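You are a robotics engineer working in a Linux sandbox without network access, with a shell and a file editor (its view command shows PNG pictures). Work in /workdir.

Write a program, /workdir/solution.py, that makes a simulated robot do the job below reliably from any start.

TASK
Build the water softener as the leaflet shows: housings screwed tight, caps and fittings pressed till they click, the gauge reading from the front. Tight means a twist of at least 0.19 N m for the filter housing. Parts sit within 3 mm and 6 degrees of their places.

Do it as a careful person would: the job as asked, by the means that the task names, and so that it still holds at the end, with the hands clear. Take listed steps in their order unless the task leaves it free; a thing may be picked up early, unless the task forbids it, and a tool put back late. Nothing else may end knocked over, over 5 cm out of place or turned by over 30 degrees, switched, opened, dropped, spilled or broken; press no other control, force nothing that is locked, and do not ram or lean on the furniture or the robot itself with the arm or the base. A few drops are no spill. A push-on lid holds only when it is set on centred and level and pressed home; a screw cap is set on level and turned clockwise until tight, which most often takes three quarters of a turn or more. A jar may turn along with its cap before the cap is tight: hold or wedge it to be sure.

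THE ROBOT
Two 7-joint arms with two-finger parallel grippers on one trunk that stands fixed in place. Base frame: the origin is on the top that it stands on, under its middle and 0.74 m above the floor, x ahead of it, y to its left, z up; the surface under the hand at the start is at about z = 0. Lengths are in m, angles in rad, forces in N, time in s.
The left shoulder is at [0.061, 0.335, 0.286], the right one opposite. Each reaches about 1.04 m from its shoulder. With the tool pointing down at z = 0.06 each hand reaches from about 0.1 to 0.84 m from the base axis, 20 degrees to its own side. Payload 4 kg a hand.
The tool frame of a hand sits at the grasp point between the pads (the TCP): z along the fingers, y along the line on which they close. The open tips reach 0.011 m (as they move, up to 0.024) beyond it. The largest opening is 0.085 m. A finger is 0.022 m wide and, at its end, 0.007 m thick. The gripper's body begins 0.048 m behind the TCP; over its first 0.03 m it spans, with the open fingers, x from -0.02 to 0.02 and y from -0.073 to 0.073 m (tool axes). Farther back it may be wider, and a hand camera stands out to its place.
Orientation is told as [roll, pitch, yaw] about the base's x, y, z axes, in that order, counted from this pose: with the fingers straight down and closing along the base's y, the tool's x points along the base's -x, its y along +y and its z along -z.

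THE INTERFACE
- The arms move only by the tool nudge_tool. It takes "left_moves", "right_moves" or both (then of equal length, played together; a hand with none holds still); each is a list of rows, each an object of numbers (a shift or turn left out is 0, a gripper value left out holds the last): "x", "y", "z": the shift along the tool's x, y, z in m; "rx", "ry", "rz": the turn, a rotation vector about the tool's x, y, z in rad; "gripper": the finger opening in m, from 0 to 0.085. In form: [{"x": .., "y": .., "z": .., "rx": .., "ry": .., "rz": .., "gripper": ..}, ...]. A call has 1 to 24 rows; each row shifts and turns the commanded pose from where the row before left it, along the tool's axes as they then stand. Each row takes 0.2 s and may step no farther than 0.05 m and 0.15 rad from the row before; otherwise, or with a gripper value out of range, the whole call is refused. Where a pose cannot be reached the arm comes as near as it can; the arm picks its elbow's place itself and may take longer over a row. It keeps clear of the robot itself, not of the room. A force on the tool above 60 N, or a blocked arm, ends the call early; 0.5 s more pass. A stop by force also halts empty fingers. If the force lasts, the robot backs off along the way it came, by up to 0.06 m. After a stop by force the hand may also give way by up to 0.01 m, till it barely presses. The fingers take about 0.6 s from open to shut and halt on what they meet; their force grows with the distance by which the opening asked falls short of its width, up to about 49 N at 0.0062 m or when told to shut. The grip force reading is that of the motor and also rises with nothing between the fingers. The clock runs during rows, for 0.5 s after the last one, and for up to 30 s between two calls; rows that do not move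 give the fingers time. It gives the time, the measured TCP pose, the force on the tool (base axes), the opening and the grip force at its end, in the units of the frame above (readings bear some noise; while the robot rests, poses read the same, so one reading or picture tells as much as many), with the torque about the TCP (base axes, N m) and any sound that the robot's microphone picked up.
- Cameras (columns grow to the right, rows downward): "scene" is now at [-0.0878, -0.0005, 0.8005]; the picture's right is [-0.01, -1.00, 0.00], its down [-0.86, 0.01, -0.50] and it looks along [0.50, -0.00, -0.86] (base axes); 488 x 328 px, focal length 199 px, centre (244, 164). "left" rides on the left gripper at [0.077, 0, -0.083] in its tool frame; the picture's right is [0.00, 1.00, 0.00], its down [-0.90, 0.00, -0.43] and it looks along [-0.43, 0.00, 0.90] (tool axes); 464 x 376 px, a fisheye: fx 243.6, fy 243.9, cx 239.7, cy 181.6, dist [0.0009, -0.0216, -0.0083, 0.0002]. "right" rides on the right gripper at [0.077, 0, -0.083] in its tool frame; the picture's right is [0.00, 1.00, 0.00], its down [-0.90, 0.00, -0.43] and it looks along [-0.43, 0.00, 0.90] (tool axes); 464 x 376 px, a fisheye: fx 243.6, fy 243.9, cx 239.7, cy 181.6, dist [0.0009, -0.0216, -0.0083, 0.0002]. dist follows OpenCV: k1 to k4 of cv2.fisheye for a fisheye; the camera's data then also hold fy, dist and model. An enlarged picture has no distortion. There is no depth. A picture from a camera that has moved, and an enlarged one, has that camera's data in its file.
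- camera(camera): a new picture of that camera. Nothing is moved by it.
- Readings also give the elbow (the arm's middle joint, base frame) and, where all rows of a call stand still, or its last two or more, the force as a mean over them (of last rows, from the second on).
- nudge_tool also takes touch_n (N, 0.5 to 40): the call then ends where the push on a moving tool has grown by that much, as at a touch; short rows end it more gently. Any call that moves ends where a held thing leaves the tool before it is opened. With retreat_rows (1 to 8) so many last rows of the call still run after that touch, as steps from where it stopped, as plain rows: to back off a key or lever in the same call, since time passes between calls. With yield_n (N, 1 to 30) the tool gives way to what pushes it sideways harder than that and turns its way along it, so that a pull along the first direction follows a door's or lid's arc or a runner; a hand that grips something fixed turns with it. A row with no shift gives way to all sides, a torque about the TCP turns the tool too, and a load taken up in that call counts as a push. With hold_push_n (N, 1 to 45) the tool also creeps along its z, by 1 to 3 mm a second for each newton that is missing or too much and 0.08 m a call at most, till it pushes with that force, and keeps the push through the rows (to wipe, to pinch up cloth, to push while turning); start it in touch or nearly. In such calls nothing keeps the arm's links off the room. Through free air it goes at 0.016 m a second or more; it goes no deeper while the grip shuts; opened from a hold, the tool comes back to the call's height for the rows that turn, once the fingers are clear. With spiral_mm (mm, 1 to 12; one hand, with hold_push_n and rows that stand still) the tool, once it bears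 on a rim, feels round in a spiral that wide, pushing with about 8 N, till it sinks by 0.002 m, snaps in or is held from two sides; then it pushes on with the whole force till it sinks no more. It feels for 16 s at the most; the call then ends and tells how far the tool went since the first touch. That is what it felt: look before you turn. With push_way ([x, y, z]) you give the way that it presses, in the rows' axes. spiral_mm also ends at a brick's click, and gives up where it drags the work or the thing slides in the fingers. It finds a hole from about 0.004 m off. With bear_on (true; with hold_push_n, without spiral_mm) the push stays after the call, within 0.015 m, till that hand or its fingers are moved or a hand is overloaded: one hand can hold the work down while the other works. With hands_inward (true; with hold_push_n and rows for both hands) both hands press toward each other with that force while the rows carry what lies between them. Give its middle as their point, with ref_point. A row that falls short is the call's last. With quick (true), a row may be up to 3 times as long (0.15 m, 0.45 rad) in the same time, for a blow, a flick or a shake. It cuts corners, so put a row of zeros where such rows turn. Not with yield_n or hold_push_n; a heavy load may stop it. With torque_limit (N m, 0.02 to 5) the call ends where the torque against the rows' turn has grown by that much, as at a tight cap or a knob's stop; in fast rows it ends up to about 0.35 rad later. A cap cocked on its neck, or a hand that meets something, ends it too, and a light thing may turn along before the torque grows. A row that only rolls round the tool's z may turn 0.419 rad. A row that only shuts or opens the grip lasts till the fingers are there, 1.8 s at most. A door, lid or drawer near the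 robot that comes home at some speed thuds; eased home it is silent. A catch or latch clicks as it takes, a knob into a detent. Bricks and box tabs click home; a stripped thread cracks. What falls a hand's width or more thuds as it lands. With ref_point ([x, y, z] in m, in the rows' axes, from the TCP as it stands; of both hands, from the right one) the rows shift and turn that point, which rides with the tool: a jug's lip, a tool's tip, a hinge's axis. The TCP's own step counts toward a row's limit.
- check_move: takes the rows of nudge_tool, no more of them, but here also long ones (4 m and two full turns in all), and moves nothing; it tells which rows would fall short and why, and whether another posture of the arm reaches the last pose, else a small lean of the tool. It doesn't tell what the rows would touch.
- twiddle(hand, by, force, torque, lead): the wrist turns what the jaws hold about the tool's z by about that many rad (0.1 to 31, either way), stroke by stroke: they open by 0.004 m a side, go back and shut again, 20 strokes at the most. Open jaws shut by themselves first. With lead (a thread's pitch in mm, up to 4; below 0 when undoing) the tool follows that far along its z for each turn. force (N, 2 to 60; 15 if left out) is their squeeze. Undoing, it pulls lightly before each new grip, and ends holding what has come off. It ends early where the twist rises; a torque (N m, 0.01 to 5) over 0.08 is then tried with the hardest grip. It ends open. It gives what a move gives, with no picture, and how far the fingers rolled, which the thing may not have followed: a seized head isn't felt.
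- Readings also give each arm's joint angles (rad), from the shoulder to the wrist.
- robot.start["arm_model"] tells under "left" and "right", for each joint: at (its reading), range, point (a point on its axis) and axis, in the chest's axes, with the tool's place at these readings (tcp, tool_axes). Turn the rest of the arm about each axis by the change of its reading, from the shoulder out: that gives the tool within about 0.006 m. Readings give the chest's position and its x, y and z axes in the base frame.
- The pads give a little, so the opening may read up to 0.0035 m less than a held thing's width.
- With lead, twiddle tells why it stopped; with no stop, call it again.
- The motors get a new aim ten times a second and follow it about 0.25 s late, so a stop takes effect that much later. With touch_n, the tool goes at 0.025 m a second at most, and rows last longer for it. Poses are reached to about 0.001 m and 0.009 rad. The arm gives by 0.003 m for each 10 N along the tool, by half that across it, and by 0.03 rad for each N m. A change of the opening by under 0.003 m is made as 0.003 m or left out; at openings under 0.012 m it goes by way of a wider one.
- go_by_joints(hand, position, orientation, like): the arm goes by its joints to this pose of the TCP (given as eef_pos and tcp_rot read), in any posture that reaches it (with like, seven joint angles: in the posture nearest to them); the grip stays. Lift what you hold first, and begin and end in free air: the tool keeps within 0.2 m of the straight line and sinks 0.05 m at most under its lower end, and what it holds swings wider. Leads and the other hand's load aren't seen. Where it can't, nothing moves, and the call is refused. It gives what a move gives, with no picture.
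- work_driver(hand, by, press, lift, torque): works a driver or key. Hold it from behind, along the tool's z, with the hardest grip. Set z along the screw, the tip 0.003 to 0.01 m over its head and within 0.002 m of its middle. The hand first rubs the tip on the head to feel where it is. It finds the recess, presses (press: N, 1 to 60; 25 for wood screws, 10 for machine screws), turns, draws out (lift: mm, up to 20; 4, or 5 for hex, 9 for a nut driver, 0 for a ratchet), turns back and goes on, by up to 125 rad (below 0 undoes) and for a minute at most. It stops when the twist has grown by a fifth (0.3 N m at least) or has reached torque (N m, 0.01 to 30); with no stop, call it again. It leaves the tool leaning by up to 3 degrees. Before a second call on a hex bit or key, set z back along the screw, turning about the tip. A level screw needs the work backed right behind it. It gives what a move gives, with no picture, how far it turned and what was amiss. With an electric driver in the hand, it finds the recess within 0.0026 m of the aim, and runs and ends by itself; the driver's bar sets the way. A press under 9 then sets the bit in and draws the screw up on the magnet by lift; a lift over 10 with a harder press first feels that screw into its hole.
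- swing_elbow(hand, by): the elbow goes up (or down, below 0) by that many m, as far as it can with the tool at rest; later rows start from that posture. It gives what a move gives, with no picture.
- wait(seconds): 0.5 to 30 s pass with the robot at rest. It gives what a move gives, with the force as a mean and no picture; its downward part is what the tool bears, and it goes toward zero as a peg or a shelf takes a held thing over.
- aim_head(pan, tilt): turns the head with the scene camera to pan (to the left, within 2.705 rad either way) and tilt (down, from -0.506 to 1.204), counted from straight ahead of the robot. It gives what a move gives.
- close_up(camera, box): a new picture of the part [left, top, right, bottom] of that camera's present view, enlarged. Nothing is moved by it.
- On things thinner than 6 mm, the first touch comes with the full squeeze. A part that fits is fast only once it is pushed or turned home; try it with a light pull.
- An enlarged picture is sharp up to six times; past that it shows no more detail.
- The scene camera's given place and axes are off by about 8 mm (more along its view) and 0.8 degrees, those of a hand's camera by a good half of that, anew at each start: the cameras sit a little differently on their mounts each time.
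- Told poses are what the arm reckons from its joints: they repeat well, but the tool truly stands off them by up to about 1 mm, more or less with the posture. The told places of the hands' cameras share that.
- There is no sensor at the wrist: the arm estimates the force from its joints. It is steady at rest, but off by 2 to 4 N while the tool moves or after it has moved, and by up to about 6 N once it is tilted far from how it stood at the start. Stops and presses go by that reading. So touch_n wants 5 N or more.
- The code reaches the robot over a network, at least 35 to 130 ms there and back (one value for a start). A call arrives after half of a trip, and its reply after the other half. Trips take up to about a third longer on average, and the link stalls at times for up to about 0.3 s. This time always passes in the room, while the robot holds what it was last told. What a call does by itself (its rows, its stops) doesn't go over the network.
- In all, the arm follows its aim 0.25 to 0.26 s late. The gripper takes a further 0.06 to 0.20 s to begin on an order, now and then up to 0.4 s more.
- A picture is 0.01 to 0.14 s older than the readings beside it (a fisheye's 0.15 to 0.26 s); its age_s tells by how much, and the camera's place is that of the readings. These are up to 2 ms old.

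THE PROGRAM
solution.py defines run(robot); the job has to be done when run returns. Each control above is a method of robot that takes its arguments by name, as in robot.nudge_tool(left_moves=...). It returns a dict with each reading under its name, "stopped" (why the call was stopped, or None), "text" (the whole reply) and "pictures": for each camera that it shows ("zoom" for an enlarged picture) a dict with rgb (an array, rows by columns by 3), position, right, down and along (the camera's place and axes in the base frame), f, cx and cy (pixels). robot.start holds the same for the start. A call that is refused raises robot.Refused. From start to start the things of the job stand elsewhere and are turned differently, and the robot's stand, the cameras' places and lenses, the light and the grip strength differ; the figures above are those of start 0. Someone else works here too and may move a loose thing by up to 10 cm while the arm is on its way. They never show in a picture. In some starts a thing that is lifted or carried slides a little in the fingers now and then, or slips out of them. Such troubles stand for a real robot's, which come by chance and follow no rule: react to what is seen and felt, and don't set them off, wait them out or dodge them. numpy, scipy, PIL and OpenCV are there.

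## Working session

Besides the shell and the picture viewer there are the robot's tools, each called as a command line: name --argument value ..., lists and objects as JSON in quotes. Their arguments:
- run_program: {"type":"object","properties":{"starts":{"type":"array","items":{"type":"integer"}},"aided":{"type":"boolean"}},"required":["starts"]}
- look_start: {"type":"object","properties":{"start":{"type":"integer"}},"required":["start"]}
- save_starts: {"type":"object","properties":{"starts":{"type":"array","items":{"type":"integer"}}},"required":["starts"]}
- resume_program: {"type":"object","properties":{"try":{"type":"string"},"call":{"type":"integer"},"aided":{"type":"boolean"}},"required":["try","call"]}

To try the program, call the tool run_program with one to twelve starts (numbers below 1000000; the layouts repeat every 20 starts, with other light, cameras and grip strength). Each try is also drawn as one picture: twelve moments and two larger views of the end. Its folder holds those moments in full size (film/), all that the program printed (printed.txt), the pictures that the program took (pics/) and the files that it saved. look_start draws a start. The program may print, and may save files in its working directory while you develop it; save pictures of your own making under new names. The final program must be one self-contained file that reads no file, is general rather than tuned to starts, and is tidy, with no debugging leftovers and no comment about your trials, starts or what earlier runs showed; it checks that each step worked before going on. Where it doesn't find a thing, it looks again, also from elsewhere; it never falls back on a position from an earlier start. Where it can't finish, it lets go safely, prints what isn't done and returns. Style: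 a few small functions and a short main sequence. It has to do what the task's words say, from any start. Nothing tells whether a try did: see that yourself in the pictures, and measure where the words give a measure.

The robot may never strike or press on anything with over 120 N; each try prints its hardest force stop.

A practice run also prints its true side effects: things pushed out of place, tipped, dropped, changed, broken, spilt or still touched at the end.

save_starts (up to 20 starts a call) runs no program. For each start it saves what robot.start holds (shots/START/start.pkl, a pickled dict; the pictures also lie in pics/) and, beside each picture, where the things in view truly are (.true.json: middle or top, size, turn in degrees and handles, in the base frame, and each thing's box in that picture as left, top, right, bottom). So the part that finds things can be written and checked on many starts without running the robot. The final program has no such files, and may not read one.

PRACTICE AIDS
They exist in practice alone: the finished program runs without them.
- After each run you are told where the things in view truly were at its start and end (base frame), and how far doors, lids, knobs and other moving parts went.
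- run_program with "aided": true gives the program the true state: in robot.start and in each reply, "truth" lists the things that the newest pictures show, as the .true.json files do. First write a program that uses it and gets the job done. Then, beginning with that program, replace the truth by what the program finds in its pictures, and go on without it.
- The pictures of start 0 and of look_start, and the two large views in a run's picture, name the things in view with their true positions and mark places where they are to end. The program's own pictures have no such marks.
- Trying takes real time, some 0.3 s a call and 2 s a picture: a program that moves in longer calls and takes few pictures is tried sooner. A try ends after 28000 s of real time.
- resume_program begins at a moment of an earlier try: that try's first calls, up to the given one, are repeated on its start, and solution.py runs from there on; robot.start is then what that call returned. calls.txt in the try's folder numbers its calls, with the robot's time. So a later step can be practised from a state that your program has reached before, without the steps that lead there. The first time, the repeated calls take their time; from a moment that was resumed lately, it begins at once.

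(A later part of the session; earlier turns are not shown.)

View /workdir/tmp/a.png

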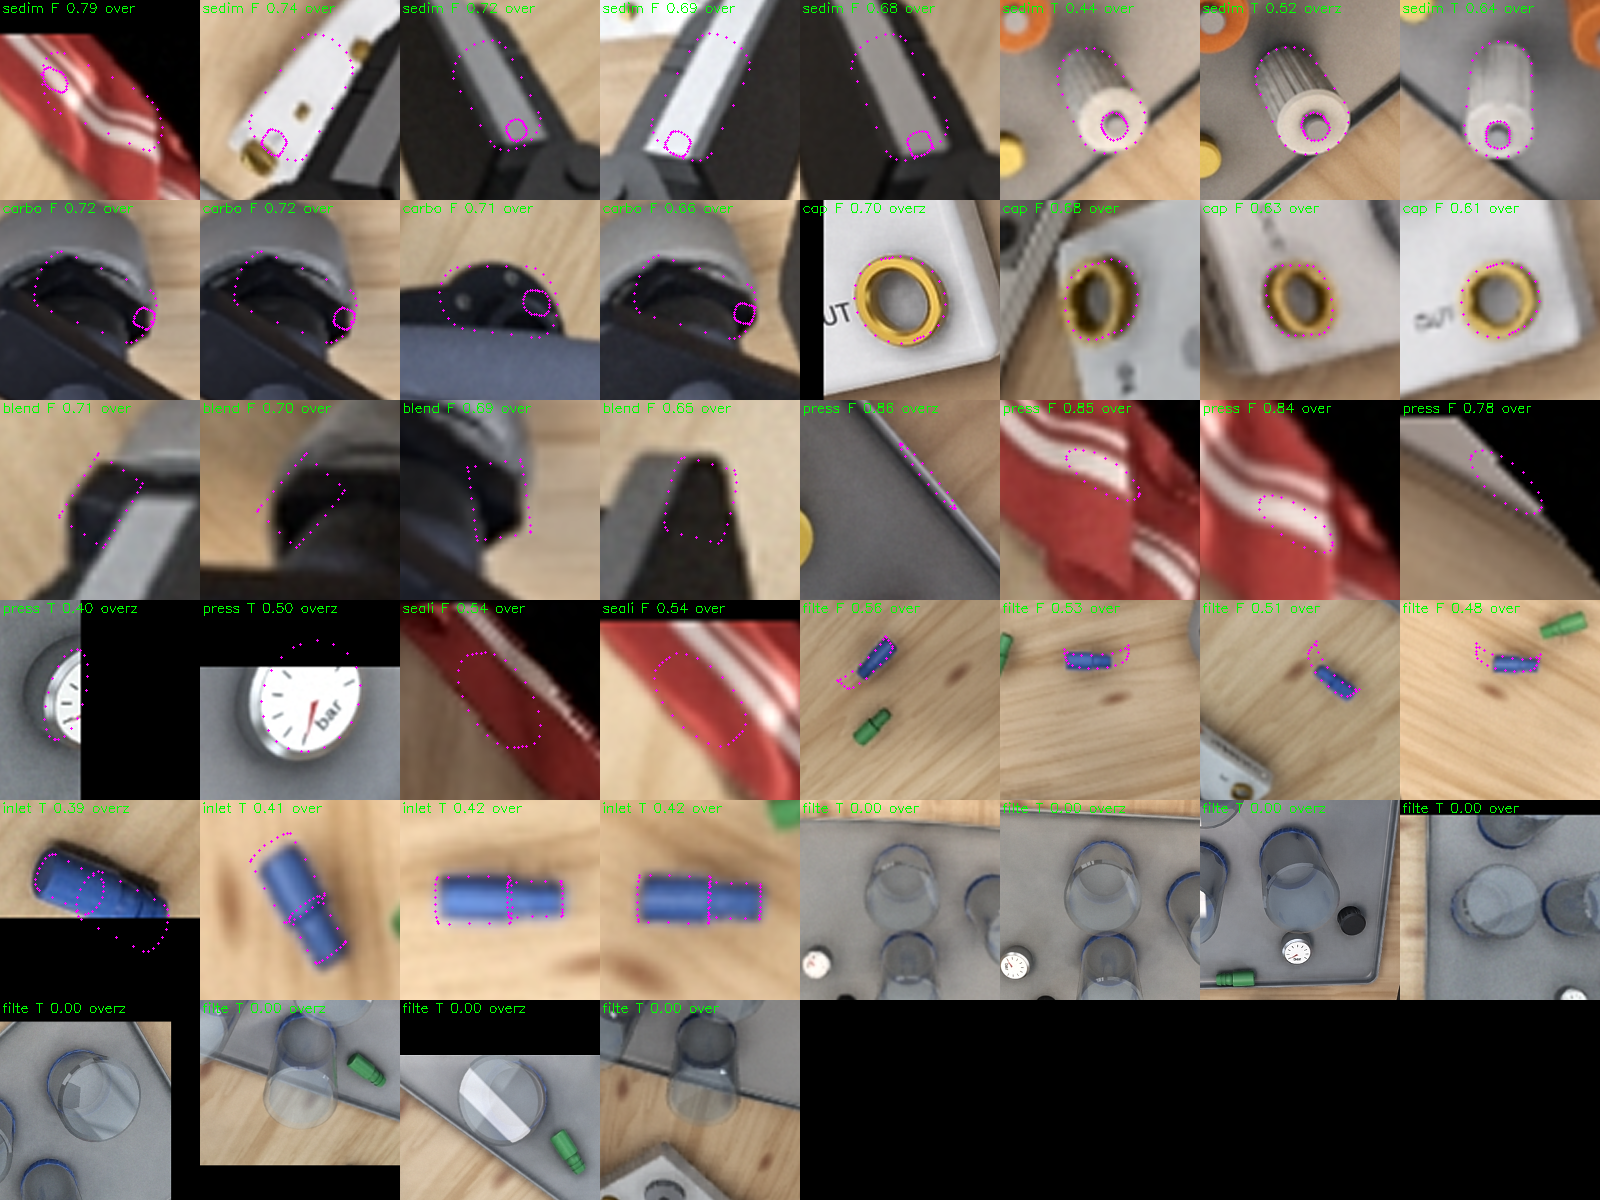

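```bash
cd /workdir && cat src/a_head.py && cat src/b_arm.py
```

```text
"""Builds the water softener of the leaflet with two arms and their cameras.

Lengths are in metres. A part's frame stands in the middle of its foot, with z up its axis. The base's frame stands on
the table under its middle, with x to the right and y to the back as seen from its front.
"""
from collections import namedtuple
from dataclasses import dataclass
from itertools import product

import cv2
import numpy as np
from scipy.ndimage import map_coordinates
from scipy.optimize import least_squares
from scipy.spatial import ConvexHull
from scipy.spatial.distance import cdist
from scipy.spatial.transform import Rotation


# A colour is log(red / green) + j log(green / blue), or for the greys the log of their brightness against the ground.
RED, ORANGE, YELLOW, BRASS, GREEN, BLUE = 1 + 0.07j, 0.6 + 0.6j, 0.17 + 0.8j, 0.2 + 0.55j, -0.55 + 0.45j, -0.38 - 0.52j
COLLAR, NEEDLE, WHITE, GREY, BLACK = 0.6 * BLUE, 0.6 * RED, 0.6, -0.35, -0.8


# An upright cylinder. Of one with a wall, which is the band round a clear tube, only the near side shows.
Drum = namedtuple("Drum", "bottom top radius x y wall", defaults=(0, 0, 0))


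@dataclass(frozen=True)
class Kind:
    name: str
    body: tuple             # drums
    looks: tuple            # pairs of a colour (None: any) and the drum that shows it
    low: float              # height of the fingertips over the foot in a grasp
    squeeze: float          # how far the opening asked falls short of the width
    joint: str              # "rest", "click" or "screw"
    entry: float            # how far above its seat the foot first meets what it goes on

    @property
    def radius(self):
        return self.body[0].radius

    @property
    def height(self):
        return self.body[-1].top


def cartridge(name, colour):
    looks = (colour, Drum(0.0015, 0.0651, 0.0174)), (None, Drum(0.0665, 0.0735, 0.0058))
    return Kind(f"{name} cartridge", (Drum(0, 0.066, 0.0175), Drum(0.066, 0.073, 0.0058)), looks, 0.04, 0.007, "rest", 0.031)


def nipple(name, colour):
    looks = (colour, Drum(0.0004, 0.0247, 0.0082)), (colour, Drum(0.0247, 0.0425, 0.0061))
    return Kind(f"{name} nipple", (Drum(0, 0.024, 0.0085), Drum(0.024, 0.043, 0.007)), looks, 0.012, 0.01, "click", 0.009)


RING = Kind("sealing ring", (Drum(0, 0.009, 0.016),), ((RED, Drum(0.0006, 0.0087, 0.016)),), 0.0015, 0.004, "rest", 0.04)
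SEDIMENT, RESIN, CARBON = cartridge("sediment", WHITE), cartridge("resin", ORANGE), cartridge("carbon", BLACK)
CAP = Kind("cartridge cap", (Drum(0, 0.014, 0.012),), ((YELLOW, Drum(0.0006, 0.0124, 0.012)),), 0.004, 0.01, "click", 0.007)
HOUSING = Kind("filter housing", (Drum(0, 0.111, 0.029),), ((COLLAR, Drum(0.002, 0.014, 0.029, wall=0.0015)),), 0.085, 0.007, "screw", 0.1)
INLET, OUTLET = nipple("inlet", BLUE), nipple("outlet", GREEN)
KNOB = Kind("blending knob", (Drum(0, 0.02, 0.013),), ((BLACK, Drum(0.0006, 0.0187, 0.013)),), 0.006, 0.01, "click", 0.009)
GAUGE = Kind("pressure gauge", (Drum(0, 0.022, 0.016),), ((WHITE, Drum(0.0219, 0.022, 0.0136)),), 0.006, 0.01, "click", 0.009)

BASE_HALF, BASE_TOP = np.array([0.138, 0.066]), 0.034
POSTS = [(x, 0.028) for x in (-0.09, 0, 0.09)]
FITTINGS = {INLET: (-0.115, -0.043, 0.0125), OUTLET: (0.115, -0.043, 0.0125),
            KNOB: (0.04, -0.043, 0.0035), GAUGE: (-0.04, -0.043, 0.0055)}       # x, y and radius of socket or pin
FITTING_TOP = 0.043
STEPS = ([(RING, (*post, 0.046)) for post in POSTS]
         + [(kind, (*post, 0.055)) for kind, post in zip((SEDIMENT, RESIN, CARBON), POSTS)]
         + [(CAP, (*post, 0.121)) for post in POSTS]
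         + [(HOUSING, (*post, 0.035)) for post in POSTS]
         + [(kind, (x, y, BASE_TOP)) for kind, (x, y, _) in FITTINGS.items()])

BASE_CORNERS = np.array([(*(BASE_HALF * corner), BASE_TOP - 0.002) for corner in ((1, 1), (-1, 1), (-1, -1), (1, -1))])
FLOORS = (0, 0.004)         # the table and a tray

EAST, NORTH = np.eye(6)[:2]
DOWN = np.diag([-1.0, 1.0, -1.0])
HEADINGS, LYING = np.arange(24) * np.pi / 12, np.pi / 2
HOVER = 0.07
ROBOT_PILLARS = np.array([(0, 0, 0.05, 0.09), (0.045, 0, 0.033, 0.09), (0, 0, 0.03, 0.9), (-0.08, 0, 0.06, 0.9),
                          (0.06, 0.33, 0.058, 0.36), (0.06, -0.33, 0.058, 0.36)])      # x, y, radius, top
ROBOT_OUTLINE = np.array([(0.06, 0.35), (0.06, -0.35), (-0.15, 0.25), (-0.15, -0.25)])


class Trouble(Exception):
    """An attempt at a step has to be given up."""


# ---------------------------------------------------------------- geometry

def frame(position=(0, 0, 0), axes=np.eye(3)):
    position, axes = np.asarray(position, float), np.asarray(axes, float)
    out = np.zeros(np.broadcast_shapes(position.shape[:-1], axes.shape[:-2]) + (4, 4))
    out[..., :3, :3], out[..., :3, 3], out[..., 3, 3] = axes, position, 1
    return out


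def turn(axis, angle):
    vector = np.asarray(angle, float)[..., None] * (np.eye(3)["xyz".index(axis)] if isinstance(axis, str) else axis)
    return Rotation.from_rotvec(vector.reshape(-1, 3)).as_matrix().reshape(vector.shape[:-1] + (3, 3))


def spin(angle):
    return frame(axes=turn("z", angle))


def raised(pose, by):
    return frame((0, 0, by)) @ pose


def carry(pose, points):
    """The points, given in the frame of a pose (or of each of many), in the outer frame."""
    return np.asarray(points) @ np.swapaxes(pose[..., :3, :3], -1, -2) + pose[..., None, :3, 3]


def gap(a, b):
    """Distance and angle between two poses."""
    return np.linalg.norm(a[:3, 3] - b[:3, 3]), Rotation.from_matrix(a[:3, :3].T @ b[:3, :3]).magnitude()


def fingertip(width):
    """How far the fingertips reach beyond the TCP at this opening."""
    return 0.024 - 0.0572 * (1 - np.sqrt(1 - ((width / 2 - 0.006) / 0.0572) ** 2))


def hand_spheres(width):
    """Fingers, gripper, camera and wrist as rows of x, y, z, radius in the tool frame."""
    tip, half = fingertip(width), width / 2
    side = [(x, half + y, tip - z, 0) for x in (-0.011, 0, 0.011) for y in (0, 0.008) for z in (0, 0.018)]
    side += [(0, half + 0.008, tip - 0.036, 0.014), (0, half + 0.017, tip - 0.053, 0.016), (0, 0.05, -0.068, 0.023),
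             (0, 0.018, -0.085, 0.037), (0.078, 0.025, -0.1, 0.022), (0.055, 0.028, -0.165, 0.026)]
    middle = [(0.078, 0, -0.095, 0.022), (0.05, 0, -0.12, 0.025)] + [(0, 0, z, 0.046) for z in (-0.135, -0.19, -0.25, -0.31)]
    return np.vstack([side, np.array(side) * (1, -1, 1, 1), middle])


# ---------------------------------------------------------------- arms

class Arm:
    """One arm: its kinematics, its last readings and its plain moves."""

    def __init__(self, robot, side):
        self.robot, self.side = robot, side
        model, chest = robot.start["arm_model"][side], np.array(robot.start["chest position"])
        self.at, self.limits = np.array(model["at"]), np.array(model["range"])
        self.pivots, self.axes = model["point"] + chest, [a / np.linalg.norm(a) for a in np.array(model["axis"])]
        self.tool = frame(model["tcp"] + chest, np.transpose(model["tool_axes"]))
        self.upright, pivots, axes = (x[0] for x in self.forward(np.zeros((1, 7))))
        self.shoulder = np.r_[pivots[0, :2], pivots[1, 2]]
        self.lengths = np.diff(np.r_[pivots[1::2, 2], self.upright[2, 3]])
        self.sense = np.round(axes[:, 1] + axes[:, 2])
        self.keep(robot.start)
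        self.aim = self.pose                    # the commanded pose
        self.held = None                        # the thing in the hand and its pose in the tool frame

    def keep(self, reply):
        self.pose = frame(reply[f"{self.side}_eef_pos"], Rotation.from_euler("xyz", reply[f"{self.side}_tcp_rot"]).as_matrix() @ DOWN)
        self.joints, self.width = np.array(reply[f"{self.side}_joint angles"]), reply[f"{self.side}_gripper_width"]
        self.force, self.moment = np.array(reply[f"{self.side}_ft_force"]), np.array(reply[f"{self.side}_moment"])
        return reply

    def forward(self, joints):
        """Tool poses, joint pivots and joint axes of many postures."""
        link, pivots, axes = frame(np.zeros((len(joints), 3))), [], []
        for angle, pivot, axis in zip((joints - self.at).T, self.pivots, self.axes):
            pivots.append(link[:, :3, :3] @ pivot + link[:, :3, 3])
            axes.append(link[:, :3, :3] @ axis)
            rotation = turn(axis, angle)
            link = link @ frame(pivot - rotation @ pivot, rotation)
        return link @ self.tool, np.stack(pivots, 1), np.stack(axes, 1)

    def solve(self, poses):
        """Elbow-up postures for many poses, and each one's least room to a joint's end (below 0: out of reach)."""
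        upper, fore, hand = self.lengths
        x, y, z = (poses[:, :3, 3] - hand * poses[:, :3, 2] - self.shoulder).T
        elbow = np.arccos(np.clip((x * x + y * y + z * z - upper ** 2 - fore ** 2) / (2 * upper * fore), -1, 1))
        swing = np.arctan2(y, x)
        lift = np.arctan2(np.hypot(x, y), z) - np.arctan2(fore * np.sin(elbow), upper + fore * np.cos(elbow))
        m = (turn("z", swing) @ turn("y", lift + elbow)).transpose(0, 2, 1) @ poses[:, :3, :3] @ self.upright[:3, :3].T
        flip = np.where(m[:, 0, 2] < -abs(m[:, 1, 2]), -1, 1)
        wrist = (np.arctan2(flip * m[:, 1, 2], flip * m[:, 0, 2]), flip * np.arccos(np.clip(m[:, 2, 2], -1, 1)),
                 np.arctan2(flip * m[:, 2, 1], -flip * m[:, 2, 0]))
        joints = np.column_stack([swing, lift, 0 * x, elbow, *wrist]) * self.sense
        room = np.minimum(joints - self.limits[:, 0], self.limits[:, 1] - joints) - (0, 0, 0, 0, 0.1, 0, 0.15)
        return joints, np.minimum(room.min(1), elbow - 0.3)

    def body(self, joints, width, load=None):
        """Spheres that cover the hand, its load and the arm's links in many postures: middles and radii."""
        poses, pivots, _ = self.forward(joints)
        spheres = hand_spheres(width) if load is None else np.vstack([hand_spheres(width), load])
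        links = np.stack([pivots[:, 3] + t * (pivots[:, 5] - pivots[:, 3]) for t in (0, 0.25, 0.5, 0.75)]
                         + [(pivots[:, 3] * 2 + pivots[:, 1]) / 3], 1)
        return np.concatenate([carry(poses, spheres[:, :3]), links], 1), np.r_[spheres[:, 3], [0.052] * 5]

    def rows(self, goal, step, start=None):
        """The rows of a straight line from the commanded pose."""
        start = self.aim if start is None else start
        shift, twist = goal[:3, 3] - start[:3, 3], Rotation.from_matrix(start[:3, :3].T @ goal[:3, :3]).as_rotvec()
        count = int(max(np.linalg.norm(shift) / step, np.linalg.norm(twist) / 0.14)) + 1
        axes = start[:3, :3] @ turn(twist, np.arange(count) / count)
        return [dict(zip(("x", "y", "z", "rx", "ry", "rz"), np.r_[shift @ a, twist] / count)) for a in axes]

    def nudge(self, rows, **options):
        return self.keep(self.robot.nudge_tool(**{f"{self.side}_moves": rows}, **options))

    def slide(self, goal, step=0.04, rest=0, **options):
        """Goes straight to a pose and rests there for some rows; tells whether nothing stopped it."""
        rows = self.rows(goal, step) + [{}] * rest
        for first in range(0, len(rows), 24):
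            reply = self.nudge(rows[first:first + 24], **options)
            if reply["stopped"] or any("out of reach" in key for key in reply):
                self.aim = self.pose
                return False
        self.aim = goal
        return True

    def swing(self, goal, joints):
        """Goes to a pose by the joints; tells whether the robot found a way."""
        orientation = Rotation.from_matrix(goal[:3, :3] @ DOWN).as_euler("xyz")
        try:
            reply = self.keep(self.robot.go_by_joints(hand=self.side, position=goal[:3, 3].tolist(),
                                                      orientation=orientation.tolist(), like=joints.tolist()))
        except self.robot.Refused:
            return False
        self.aim = self.pose if reply["stopped"] else goal
        return not reply["stopped"]

    def reaches(self, goal):
        """Asks the robot whether a straight line to this pose is free of the robot itself."""
        reply = self.robot.check_move(**{f"{self.side}_moves": self.rows(goal, 0.03)[:24]})
        return not any("fall short" in key for key in reply)

    def grip(self, width):
        self.nudge([{"gripper": float(np.clip(width, 0, 0.085))}])

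    def push(self, force, rows, **options):
        """Presses straight down with this force."""
        reply = self.nudge([{}] * rows, hold_push_n=force, push_way=(-self.pose[2, :3]).tolist(), **options)
        self.aim = self.pose
        return reply

    def load(self):
        """Spheres that cover the held thing, in the tool frame."""
        if self.held is None:
            return None
        thing, pose = self.held
        ring = thing.kind.radius * np.column_stack([np.cos(HEADINGS[::3]), np.sin(HEADINGS[::3]), np.zeros(8)])
        points = np.vstack([ring + (0, 0, z) for z in np.linspace(0, thing.kind.height, 3)] + [np.zeros(3)])
        return np.column_stack([carry(pose, points), np.zeros(len(points))])
```

```bash
cd /workdir && cat src/c_plan.py
```

```text
# ---------------------------------------------------------------- the table and the plans made for it

@dataclass(eq=False)
class Thing:
    kind: Kind
    pose: np.ndarray
    seated: bool = False

    @property
    def pitch(self):
        """0 if it stands upright, a quarter turn if it lies, half a turn if it is upside down."""
        return LYING * np.round(np.arccos(np.clip(self.pose[2, 2], -1, 1)) / LYING)

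    @property
    def middle(self):
        return carry(self.pose, [(0, 0, self.kind.height / 2)])[0]

    @property
    def place(self):
        """The point under its middle on which it rests."""
        return self.middle - (0, 0, self.kind.radius if self.pitch == LYING else self.kind.height / 2)

    def pillars(self):
        """Upright cylinders that cover it, as rows of x, y, radius, top."""
        kind = self.kind
        if self.pitch == 0:
            return [(*self.pose[:2, 3], drum.radius, self.pose[2, 3] + drum.top) for drum in kind.body]
        axis = carry(self.pose, np.outer(np.linspace(0, kind.height, 5), (0, 0, 1)))
        return [(x, y, kind.radius, z + kind.radius * np.sin(self.pitch)) for x, y, z in axis]


def resting(kind, places, headings, pitch):
    """The poses of a part that rests on each of these places in each of these headings."""
    middles = np.reshape(places, (-1, 1, 3)) + (0, 0, kind.radius if pitch == LYING else kind.height / 2)
    return (frame(middles, turn("z", headings) @ turn("y", pitch)) @ frame((0, 0, -kind.height / 2))).reshape(-1, 4, 4)


class Table:
    """What is known to stand where."""

    def __init__(self):
        self.base, self.things, self.spots = None, [], []       # spots: flat places that parts were taken from

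    def move_base(self, pose):
        for thing in self.things:
            if thing.seated:
                thing.pose = pose @ np.linalg.inv(self.base) @ thing.pose
        self.base = pose

    def off_base(self, points):
        return (abs((points[..., :2] - self.base[:2, 3]) @ self.base[:2, :2]) - BASE_HALF).max(-1)

    def pillars(self, without):
        studs = [(*post, *size) for post in POSTS for size in ((0.0245, 0.046), (0.006, 0.086))]
        studs = np.array(studs + [(*fitting, FITTING_TOP) for fitting in FITTINGS.values()])
        studs[:, :2] = studs[:, :2] @ self.base[:2, :2].T + self.base[:2, 3]
        return np.array([*studs, *(pillar for thing in self.things if thing is not without for pillar in thing.pillars())])

    def room(self, points):
        """How far points stay inside the space taken to be free of the leaflet and the walls. It stands on the area
        that the robot and the parts span and widens a little upward."""
        places = np.array([*self.spots, *(thing.middle for thing in self.things)]).reshape(-1, 3)
        sides = ConvexHull(np.vstack([places[:, :2], carry(self.base, BASE_CORNERS)[:, :2], ROBOT_OUTLINE])).equations
        outside = (points[..., :2] @ sides[:, :2].T + sides[:, 2]).max(-1)
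        from_place = cdist(points.reshape(-1, 3)[:, :2], np.vstack([places, self.base[:3, 3]])[:, :2]).min(1).reshape(outside.shape)
        return np.minimum(0.55 * points[..., 2] - np.minimum(outside, from_place - 0.05), 0.15 - outside)

    def clearance(self, points, radii, without=None, robot=True):
        """How far each sphere stays from everything."""
        pillars = np.vstack([self.pillars(without), ROBOT_PILLARS]) if robot else self.pillars(without)
        flat, height = points.reshape(-1, 3)[:, :2], points[..., 2]
        beside = (cdist(flat, pillars[:, :2]) - pillars[:, 2]).reshape(*height.shape, -1)
        clear = np.maximum(beside, height[..., None] - pillars[:, 3]).min(-1)
        return np.min([clear, np.maximum(self.off_base(points), height - BASE_TOP), height, self.room(points)], 0) - radii


@dataclass
class Plan:
    cost: float
    arm: Arm
    width: float            # of the part between the fingers
    grasp: np.ndarray       # the tool's pose in the part's frame
    goal: np.ndarray        # the part's pose at the end


def opening(width):
    return min(width + 0.014, 0.085)


def pinches(point, width, headings, centred=False):
    """Tool poses in these headings and in several leans whose fingertips reach down to a point."""
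    poses = []
    for lean in np.arange(7) * 0.15:
        out = 0.011 * np.cos(lean) if centred else np.clip(0.0015 / max(np.tan(lean), 1e-6), 0.003, 0.011)
        axes = turn("y", lean) @ DOWN
        pose = frame((out, 0, 0) - axes @ (-0.011, 0, fingertip(width)), axes) @ spin([0, np.pi][:1 + (lean > 0)])
        poses.append((frame(point, turn("z", headings))[:, None] @ pose).reshape(-1, 4, 4))
    return np.concatenate(poses)


def grasps(thing):
    """The ways to hold a thing, by its sides or by its ends: each as its width and its tool poses."""
    kind, across = thing.kind, 2 * thing.kind.radius
    if thing.pitch != LYING:
        return [(across, pinches(thing.place + (0, 0, kind.low), across, HEADINGS))]
    along = np.arctan2(thing.pose[1, 2], thing.pose[0, 2]) + HEADINGS[::12]
    flank = carry(thing.pose, [(0, 0, max(0.3 * kind.height, 0.0135))])[0] - (0, 0, min(kind.radius - 0.002, 0.011))
    ways = [(across, pinches(flank, across, along, True)), (kind.height, pinches(thing.middle, kind.height, along + np.pi / 2))]
    return [way for way in ways if way[0] < 0.075]


def rate(arm, table, poses, width, rise, without=None):
    """The cost of coming down to each pose from a height above it, and the posture up there."""
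    low, low_room = arm.solve(poses)
    high, high_room = arm.solve(raised(poses, rise))
    room, lean = np.minimum(low_room, high_room), np.arccos(np.clip(-poses[:, 2, 2], -1, 1))
    cost = 8 * np.maximum(0.25 - room, 0) + 3 * np.maximum(abs(high - low).max(1) - 0.5, 0) + 2 * lean + 0.5 * (lean > 0.1)
    cost[room < 0.03] = np.inf
    for some in np.array_split(np.flatnonzero(room >= 0.03), 1 + len(poses) // 300):
        if len(some):
            points, radii = arm.body(low[some], width)
            clear = table.clearance(points, radii, without)
            cost[some] += np.where(clear.min(1) > 0.0005, 0, np.inf) + (np.maximum(1 - clear[:, radii > 0] / 0.025, 0) ** 2).sum(1)
    return cost, high


def plan_move(arms, table, thing, goals, rise, shunned=()):
    """The cheapest arm and grasp that take a thing from where it is to one of the goal poses."""
    best = None
    for (rank, arm), (width, picks) in product(enumerate(arms), grasps(thing)):
        cost, pick_joints = rate(arm, table, picks, opening(width), HOVER, thing)
        detour = np.linalg.norm(thing.middle - arm.shoulder) - np.linalg.norm(thing.middle - arms[1 - rank].shoulder)
        cost += 0.6 * abs(pick_joints - arm.joints).max(1) + 2.5 * rank + 25 * max(detour - 0.05, 0)
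        for pose in shunned:
            alike = np.sum(picks[:, :3, :3] * pose[:3, :3], axis=1)
            cost += 8 * (1.0 * (abs(alike[:, 1]) > 0.9) + (alike.min(1) > 0.93)) * (np.linalg.norm(thing.middle - pose[:3, 3]) < 0.06)
        chosen = [i for i in np.argsort(cost)[:max(2000 // len(goals), 12)] if np.isfinite(cost[i])]
        if not chosen:
            continue
        holds = np.linalg.inv(thing.pose) @ picks[chosen]
        place_cost, place_joints = rate(arm, table, (goals @ holds[:, None]).reshape(-1, 4, 4), opening(width), rise, thing)
        way = abs(place_joints.reshape(len(chosen), -1, 7) - pick_joints[chosen, None]).max(2)
        total = cost[chosen, None] + place_cost.reshape(way.shape) + 0.8 * way
        i, j = np.unravel_index(total.argmin(), total.shape)
        if total[i, j] < (best.cost if best else np.inf):
            best = Plan(total[i, j], arm, width, holds[i], goals[j])
    return best


def routes(arm, goal):
    """Ever higher ways to a pose, each as its stops and their postures: directly, or by way of the line's middle."""
    for level in np.arange(min(arm.aim[2, 3], goal[2, 3]), 0.42, 0.02):
        start, end = (raised(pose, max(level - pose[2, 3], 0)) for pose in (arm.aim, goal))
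        joints, room = arm.solve(np.array([start, end]))
        if level <= arm.aim[2, 3]:
            joints[0], room[0] = arm.joints, 1
        if room.min() > 0:
            yield [start, end], joints
            middle = frame((start[:3, 3] + end[:3, 3]) / 2, arm.forward(joints.mean(0)[None])[0][0, :3, :3])
            between, room = arm.solve(middle[None])
            if room > 0:
                yield [start, middle, end], np.vstack([joints[0], between, joints[1]])


def travel(arm, table, goal):
    """Takes the hand to a pose, as low over the table as clears everything on the way."""
    best = -0.03, None, None
    for stops, joints in routes(arm, goal):
        way = np.linspace(joints[:-1], joints[1:], 24).reshape(-1, 7)
        clear = table.clearance(*arm.body(way, arm.width, arm.load()), arm.held and arm.held[0], False).min()
        if clear > best[0] + 0.002:
            best = clear, stops, joints
        if clear > 0.014:
            break
    _, stops, joints = best
    if stops is None:
        raise Trouble("there is no free way for the hand")
    if stops[0][2, 3] > arm.aim[2, 3] + 0.002:
        arm.slide(stops[0])
    for stop, posture in zip(stops[1:], joints[1:]):
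        if not arm.swing(stop, posture):
            hops = np.linspace(arm.joints, posture, 5)[1:-1]
            if not (all(arm.swing(*hop) for hop in zip(arm.forward(hops)[0], hops)) and arm.swing(stop, posture)):
                raise Trouble("the arm did not get there")
    if stops[-1][2, 3] > goal[2, 3] + 0.002:
        arm.slide(goal)


def make_room(idle, busy, table, poses):
    """Moves the idle arm aside if it stands in the way of the other one's poses."""
    stops = np.vstack([busy.joints, busy.solve(np.array(poses))[0]])
    swept = busy.body(np.concatenate([np.linspace(a, b, 6) for a, b in zip(stops, stops[1:])]), 0.06)

    def distance(joints, others, sizes):
        others, sizes = others[:, sizes > 0.02].reshape(-1, 3), np.tile(sizes[sizes > 0.02], len(others))
        points, radii = idle.body(joints, idle.width)
        return np.array([(cdist(p[radii > 0.01], others) - sizes - radii[radii > 0.01, None]).min() for p in points])

    if distance(idle.joints[None], *swept)[0] > 0.07:
        return
    places = np.array([idle.shoulder * (1, 1, 0) + (reach * np.cos(a), reach * np.sin(a), 0.3) for a in HEADINGS for reach in (0.27, 0.36, 0.48, 0.6)])
    places = places[((places[:, 0] > 0.17) | (places[:, 1] / idle.shoulder[1] > 0.5)) & (table.room(places) > 0.1)]
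    parks = frame(places[:, None], turn("z", HEADINGS[::4]) @ DOWN).reshape(-1, 4, 4)
    cost, joints = rate(idle, table, parks, idle.width, 0)
    free = np.isfinite(cost)
    cost[free] += 0.5 * abs(joints[free] - idle.joints).max(1) - 40 * np.minimum(distance(joints[free], *swept), 0.18)
    standing = busy.body(busy.joints[None], busy.width)
    for i in np.argsort(cost)[:min(free.sum(), 60)]:
        cost[i] -= 100 - 100 * max(0.04 - distance(np.linspace(idle.joints, joints[i], 8)[2:], *standing).min(), 0)
    travel(idle, table, parks[cost.argmin()])


def withdraw(arm, table):
    """Draws the hand from wherever it starts up and in, to the space over the work area."""
    pose = raised(arm.aim, max(0.3 - arm.aim[2, 3], 0))
    inward = (table.base[:3, 3] + arm.shoulder) / 2 - pose[:3, 3]
    poses = frame(pose[:3, 3] + np.outer(np.arange(8) / 10, inward * (1, 1, 0)), pose[:3, :3])
    clear = table.clearance(*arm.body(arm.solve(poses)[0], arm.width), robot=False).min(1)
    arm.slide(poses[np.minimum(clear, 0.04).argmax()])
```

```bash
cd /workdir && cat src/d_see.py && cat src/z_dev.py
```

```text
# ---------------------------------------------------------------- seeing

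class View:
    """A picture and the camera that took it."""

    def __init__(self, picture, correction=np.eye(4)):
        self.picture, self.shades = picture, {}
        self.pose = correction @ frame(picture["position"], np.column_stack([picture[axis] for axis in ("right", "down", "along")]))
        self.logs = np.log(cv2.GaussianBlur(picture["rgb"].astype(np.float32), (0, 0), 0.7) + 10)

    @property
    def eye(self):
        return self.pose[:3, 3]

    def project(self, points):
        camera, local = self.picture, (points - self.eye) @ self.pose[:3, :3]
        flat = local[..., :2] / np.maximum(local[..., 2:], 1e-3)
        if camera.get("model") == "fisheye":
            off = np.linalg.norm(flat, axis=-1, keepdims=True) + 1e-9
            angle = np.arctan(off)
            flat = flat / off * angle * np.polyval([*camera["dist"][::-1], 1], angle ** 2)
        return flat * (camera["f"], camera.get("fy", camera["f"])) + (camera["cx"] - 0.5, camera["cy"] - 0.5)

    def shade(self, colour):
        """How much each pixel is of a colour: about 1 on it and 0 on grey. Without a colour: all three channels."""
        if colour is None:
            return self.logs / 0.3
        if colour not in self.shades:
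            hue = (self.logs[..., 0] - self.logs[..., 1]) + 1j * (self.logs[..., 1] - self.logs[..., 2])
            if isinstance(colour, complex):
                shade = np.maximum((hue / colour).real - 1.2 * abs((hue / colour).imag), 0)
            else:
                shade = (self.logs.mean(2) - 4.5) / colour - 2 * abs(hue)
            self.shades[colour] = shade.astype(np.float32)[..., None]
        return self.shades[colour]

    def sample(self, colour, pixels):
        """The shade at these pixels; not a number outside the picture."""
        shade, at = self.shade(colour), np.moveaxis(pixels[..., ::-1], -1, 0)
        return np.stack([map_coordinates(shade[..., i], at, order=1, cval=np.nan) for i in range(shade.shape[2])], -1)

    def contrast(self, colour, lines, band):
        """For each piece of some closed lines: how clearly the colour ends there, and its length in the picture."""
        pixels = self.project(lines)
        step = np.roll(pixels, -1, 1) - np.roll(pixels, 1, 1)
        length = np.linalg.norm(step, axis=-1) + 1e-9
        normal = step[..., ::-1] * (1, -1) / length[..., None]
        normal *= np.sign(np.sum(normal * (pixels - pixels.mean(1, keepdims=True)) * length[..., None], (1, 2)))[:, None, None]
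        normal *= np.maximum(band * self.picture["f"] / np.linalg.norm(lines[:, :1] - self.eye, axis=-1), 1.5)[..., None]
        shades = self.sample(colour, pixels + np.multiply.outer((-1.2, -0.5, 0.5, 1.2), normal))
        drop = (shades[0] + shades[1] - shades[2] - shades[3]) / 2
        return np.nan_to_num(np.tanh(2 * (np.linalg.norm(drop, axis=-1) / 2 if colour is None else drop[..., 0]))), length


def outline(drum, eyes):
    """The closed line round what is seen of a drum from each of these points."""
    x, y, z = (eyes - (drum.x, drum.y, 0)).T[..., None]
    facing, half = np.arctan2(y, x), np.arccos(np.minimum(drum.radius / np.hypot(x, y), 1))
    arc, flank = np.linspace(-1, 1, 21), np.linspace(1, 0, 8)[1:-1]
    upper = np.where((z > drum.top) & (not drum.wall), facing + np.pi + arc * (np.pi - half), facing - arc * half)
    lower = np.where((z < drum.bottom) & (not drum.wall), facing + np.pi - arc * (np.pi - half), facing + arc * half)
    angles = np.hstack([upper, facing - half + 0 * flank, lower, facing + half + 0 * flank])
    up = np.r_[1 + 0 * arc, flank, 0 * arc, flank[::-1]]
    radius, height = drum.radius - drum.wall * up, drum.bottom + (drum.top - drum.bottom) * up
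    return np.stack([drum.x + radius * np.cos(angles), drum.y + radius * np.sin(angles), height + 0 * angles], -1)


def polygon(corners, pieces):
    return np.linspace(corners, np.roll(corners, -1, 0), pieces, endpoint=False, axis=1).reshape(-1, 3)


BOSS = Drum(BASE_TOP, 0.046, 0.0245)
BASE_EDGE = [(WHITE, polygon(BASE_CORNERS, 12))]
BASE_BOSSES = [(GREY, BOSS._replace(x=x, y=y)) for x, y in POSTS]
BASE_MARKS = BASE_BOSSES + [(BRASS, Drum(BASE_TOP, FITTING_TOP, radius, x, y)) for x, y, radius in FITTINGS.values()]
TICK = polygon([(0.0085, -0.0005, 0), (0.0118, -0.0005, 0), (0.0118, 0.0005, 0), (0.0085, 0.0005, 0)], 2)
DIAL = ([(NEEDLE, polygon([(-0.0008, -0.0016, 0.022), (0.0009, -0.0027, 0.022), (-0.0082, -0.007, 0.022)], 5))]
        + [(BLACK, carry(frame((0, -0.0015, 0.022), turn("z", angle)), TICK)) for angle in np.radians(np.arange(-30, 211, 30))])


def match(views, looks, poses, band):
    """How well the pictures show something of these looks at each pose, from about 0 to 1."""
    total = 0
    for view in views:
        eyes, pieces = np.einsum("nij,ni->nj", poses[:, :3, :3], view.eye - poses[:, :3, 3]), []
        for colour, shape in looks:
            lines = outline(shape, eyes) if isinstance(shape, Drum) else shape
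            pieces.append(view.contrast(colour, carry(poses, lines), band))
        clear, length = np.concatenate(pieces, 2)
        total = total + np.sum(clear * length, 1) / (length.sum(1) + 8)
    return total / len(views)


def climb(views, looks, pose, moves, steps, pivot=(0, 0, 0)):
    """Betters a pose by ever smaller moves, each a shift and a turn about the pivot; gives it with its match."""
    moves = np.array(list(product((0, -1, 1), repeat=len(moves)))) @ np.array(moves, float)
    for step in steps:
        for _ in range(8):
            centre, rotations = carry(pose, [pivot])[0], Rotation.from_rotvec(step * moves[:, 3:]).as_matrix()
            trials = frame(centre + step * moves[:, :3] - rotations @ centre, rotations) @ pose
            scores = match(views, looks, trials, max(1.5 * step, 0.0006))
            pose = trials[scores.argmax()]
            if scores.argmax() == 0:
                break
    return pose, scores.max()


def peaks(scores, points, count, apart):
    """The indices of the best scores whose points lie apart."""
    scores, found = scores.copy(), []
    while len(found) < count and len(scores) and scores.max() > 0:
        found.append(scores.argmax())
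        scores[np.linalg.norm(points - points[found[-1]], axis=1) < apart] = 0
    return found


def places_in(view, spacing, height):
    """A grid of the table's places that a view shows at this height."""
    grid = np.mgrid[-0.15:1:spacing, -0.85:0.85:spacing, 0:1].reshape(3, -1).T
    return grid[np.isfinite(view.sample(WHITE, view.project(grid + (0, 0, height))))[:, 0]]


def fit_base(view, pose, steps):
    return climb([view], BASE_MARKS + BASE_EDGE, pose, [EAST, NORTH, (0, 0, 0, 0, 0, 9)], steps)


def find_base(view):
    """The likeliest pose of the base in a wide picture, and its match."""
    places = places_in(view, 0.007, BASE_TOP)
    bosses = places[peaks(match([view], [(GREY, BOSS)], frame(places), 0.006), places, 120, 0.015)]
    poses = (frame(bosses[:, None], turn("z", np.arange(72) * np.pi / 36)) @ frame((0, -POSTS[1][1], 0))).reshape(-1, 4, 4)
    scores = match([view], BASE_EDGE, poses, 0.008) + match([view], BASE_BOSSES, poses, 0.006)
    fits = [fit_base(view, pose, (0.004, 0.002)) for pose in poses[peaks(scores, poses[:, :3, 3], 4, 0.04)]]
    return max(fits, key=lambda fit: fit[1], default=(None, 0))


def calibrate(shots, base):
    """The camera's true place on the tool and the base's pose, from wide pictures of the base with their tool poses."""
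    sights = []
    for picture, tool in shots:
        view = View(picture)
        rough, _ = fit_base(view, base, (0.008, 0.004, 0.002, 0.001))
        for look in BASE_MARKS:
            pose, clear = climb([view], [look], rough, [EAST, NORTH], (0.002, 0.001, 0.0005, 0.00025, 0.00012))
            mark = np.array([(look[1].x, look[1].y, look[1].top)])
            if clear > 0.45:
                sights.append((view, view.pose, tool, mark, view.project(carry(pose, mark)), 1 if look[0] == BRASS else 0.5))

    def unpack(x):
        return frame(x[:3], Rotation.from_rotvec(x[3:6]).as_matrix()), base @ frame((*x[6:8], 0), turn("z", x[8]))

    def misses(x):
        mount, pose = unpack(x)
        for view, told, tool, mark, pixel, weight in sights:
            view.pose = tool @ mount @ np.linalg.inv(tool) @ told
            yield weight * (view.project(carry(pose, mark)) - pixel)[0]
        yield x[:6] / np.repeat((0.02, 0.04), 3)

    result = least_squares(lambda x: np.concatenate(list(misses(x))), np.zeros(9), loss="soft_l1", f_scale=0.3, x_scale=0.001)
    return *unpack(result.x), len(sights), np.percentile(abs(result.fun), 75)


def around(place, reach, spacing):
    """A grid of level places round one."""
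    side = np.arange(-(reach // spacing), reach // spacing + 1) * spacing
    return place + np.array([(x, y, 0) for x in side for y in side])


def settle(views, kind, pose, steps):
    """Betters the pose of a thing that rests on the table, at the height that it has."""
    turning = [(0, 0, 0, 0, 0, 2 / kind.height)] * int(Thing(kind, pose).pitch == LYING)
    return climb(views, kind.looks, pose, [EAST, NORTH] + turning, steps, (0, 0, kind.height / 2))


def locate(views, kind, place, reach):
    """The likeliest pose of a thing of this kind near a place, standing or lying, and its match."""
    spacing = min(kind.radius / 3, 0.004)
    standing = resting(kind, around(place, reach, spacing), [0], 0)
    lying = resting(kind, around(place, reach + kind.height / 4, 1.5 * spacing), HEADINGS[::2], LYING)
    starts = [poses[match(views, kind.looks, poses, 1.3 * spacing).argmax()] for poses in (standing, lying)]
    flip = frame((0, 0, kind.height), turn("x", np.pi))
    fits = [settle(views, kind, pose, (0.002, 0.001, 0.0005)) for pose in (*starts, starts[1] @ flip)]
    return fits[np.argmax([score + 0.03 * (i == 0) for i, (_, score) in enumerate(fits)])]


def detect(view, kind, table, reach):
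    """Things of a kind that a picture may show within reach of its camera: their poses and matches, the best first."""
    colour, drum = kind.looks[0]
    spacing = min(kind.radius / 2, 0.005)
    places = places_in(view, spacing, drum.top)
    places = places[np.linalg.norm(places[:, :2] - view.eye[:2], axis=1) < reach]
    places[:, 2] = np.where(table.off_base(places) < 0, BASE_TOP, FLOORS[1])
    toward = (view.eye - places) * (1, 1, 0)
    fronts = places + (0, 0, (drum.top + drum.bottom) / 2) + 0.7 * drum.radius * toward / np.linalg.norm(toward, axis=1)[:, None]
    shown = cv2.dilate(view.shade(colour), np.ones((9, 9)) if drum.wall else None)
    places = places[map_coordinates(shown, view.project(fronts).T[::-1], order=0) > 0.4]
    scores = np.concatenate([match([view], kind.looks[:1], frame(some), 1.2 * spacing) for some in np.array_split(places, 8)])
    fits = [locate([view], kind, places[i], spacing) for i in peaks(scores - 0.2, places, 7, 1.7 * kind.radius)]
    return sorted(fits, key=lambda fit: -fit[1])




# ---- development logger
import pickle, time, sys
LOG=[]; TRACE=open('trace.txt','w')
def note(*a):
    print(*a,file=TRACE); TRACE.flush()
def things_of(r):
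    t=r.get('truth'); return [] if t is None else t if isinstance(t,list) else t['things']
np.set_printoptions(precision=4,suppress=True,linewidth=200)
class Spy:
    def __init__(s,robot): s.r=robot; s.start=robot.start; s.Refused=robot.Refused; s.n=0; s.last=robot.start
    def __getattr__(s,name):
        def call(**kw):
            side=kw.get('hand') or ('left' if 'left_moves' in kw else 'right' if 'right_moves' in kw else None)
            f=sys._getframe(1); who=[]
            while f and f.f_code.co_name!='run' and len(who)<4: who.append(f.f_code.co_name); f=f.f_back
            args={k:(len(v) if 'moves' in k else np.round(v,3).tolist() if not isinstance(v,str) else v) for k,v in kw.items() if k not in('hand','push_way')}
            head='<'.join(w for w in who if w not in('nudge','<genexpr>','<listcomp>'))
            try: r=getattr(s.r,name)(**kw)
            except s.r.Refused as e: note('  REFUSED',head,side,args,e); raise
            s.n+=1
            if 'time' in r: s.last=r
            if name in('camera','close_up'):
                LOG.append(dict(n=s.n,who=head,cam=kw['camera'],box=kw.get('box'),pic=r['pictures'][kw['camera'] if name=='camera' else 'zoom'],truth=things_of(r),
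                                read={k:v for k,v in s.last.items() if k not in('pictures','text','truth','arm_model')}))
                note(s.n,'  picture',len(LOG)-1,head,kw['camera'],kw.get('box',''))
            elif name=='check_move': note(s.n,'  check',head,r['text'][:160])
            elif side:
                if name=='go_by_joints': args={'like':np.round(kw['like'],2).tolist(),'got':np.round(r[side+'_joint angles'],2).tolist()}
                extra={k:str(v)[:110] for k,v in r.items() if not k.startswith(('left_','right_','left joints','right joints','chest','head','time','truth','pictures','text','stopped'))}
                note(s.n,r['time'],side[0].upper(),head,{k:v for k,v in args.items() if 'moves' not in k} or '',r[side+'_eef_pos'],r[side+'_tcp_rot'],'F',r[side+'_ft_force'],'Mz',r[side+'_moment'][2],'w',r[side+'_gripper_width'],r[side+'_grip_force'],
                     ('STOP '+r['stopped'].replace('the force on the tool changed by as much as was asked','touch').split(';')[0]) if r['stopped'] else '',extra or '',
                     r['text'].split('\n')[0][:200] if name=='twiddle' or 'spiral_mm' in kw else '')
            return r
        return call
_run=run
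def run(robot):
    t0=time.time()
    try: _run(Spy(robot))
    finally:
        for l in LOG:
            l['pic']=dict(l['pic']); l['pic']['rgb']=cv2.imencode('.png',l['pic']['rgb'])[1]
        pickle.dump(LOG,open('log.pkl','wb')); note('real',time.time()-t0,'cpu',time.process_time())
```

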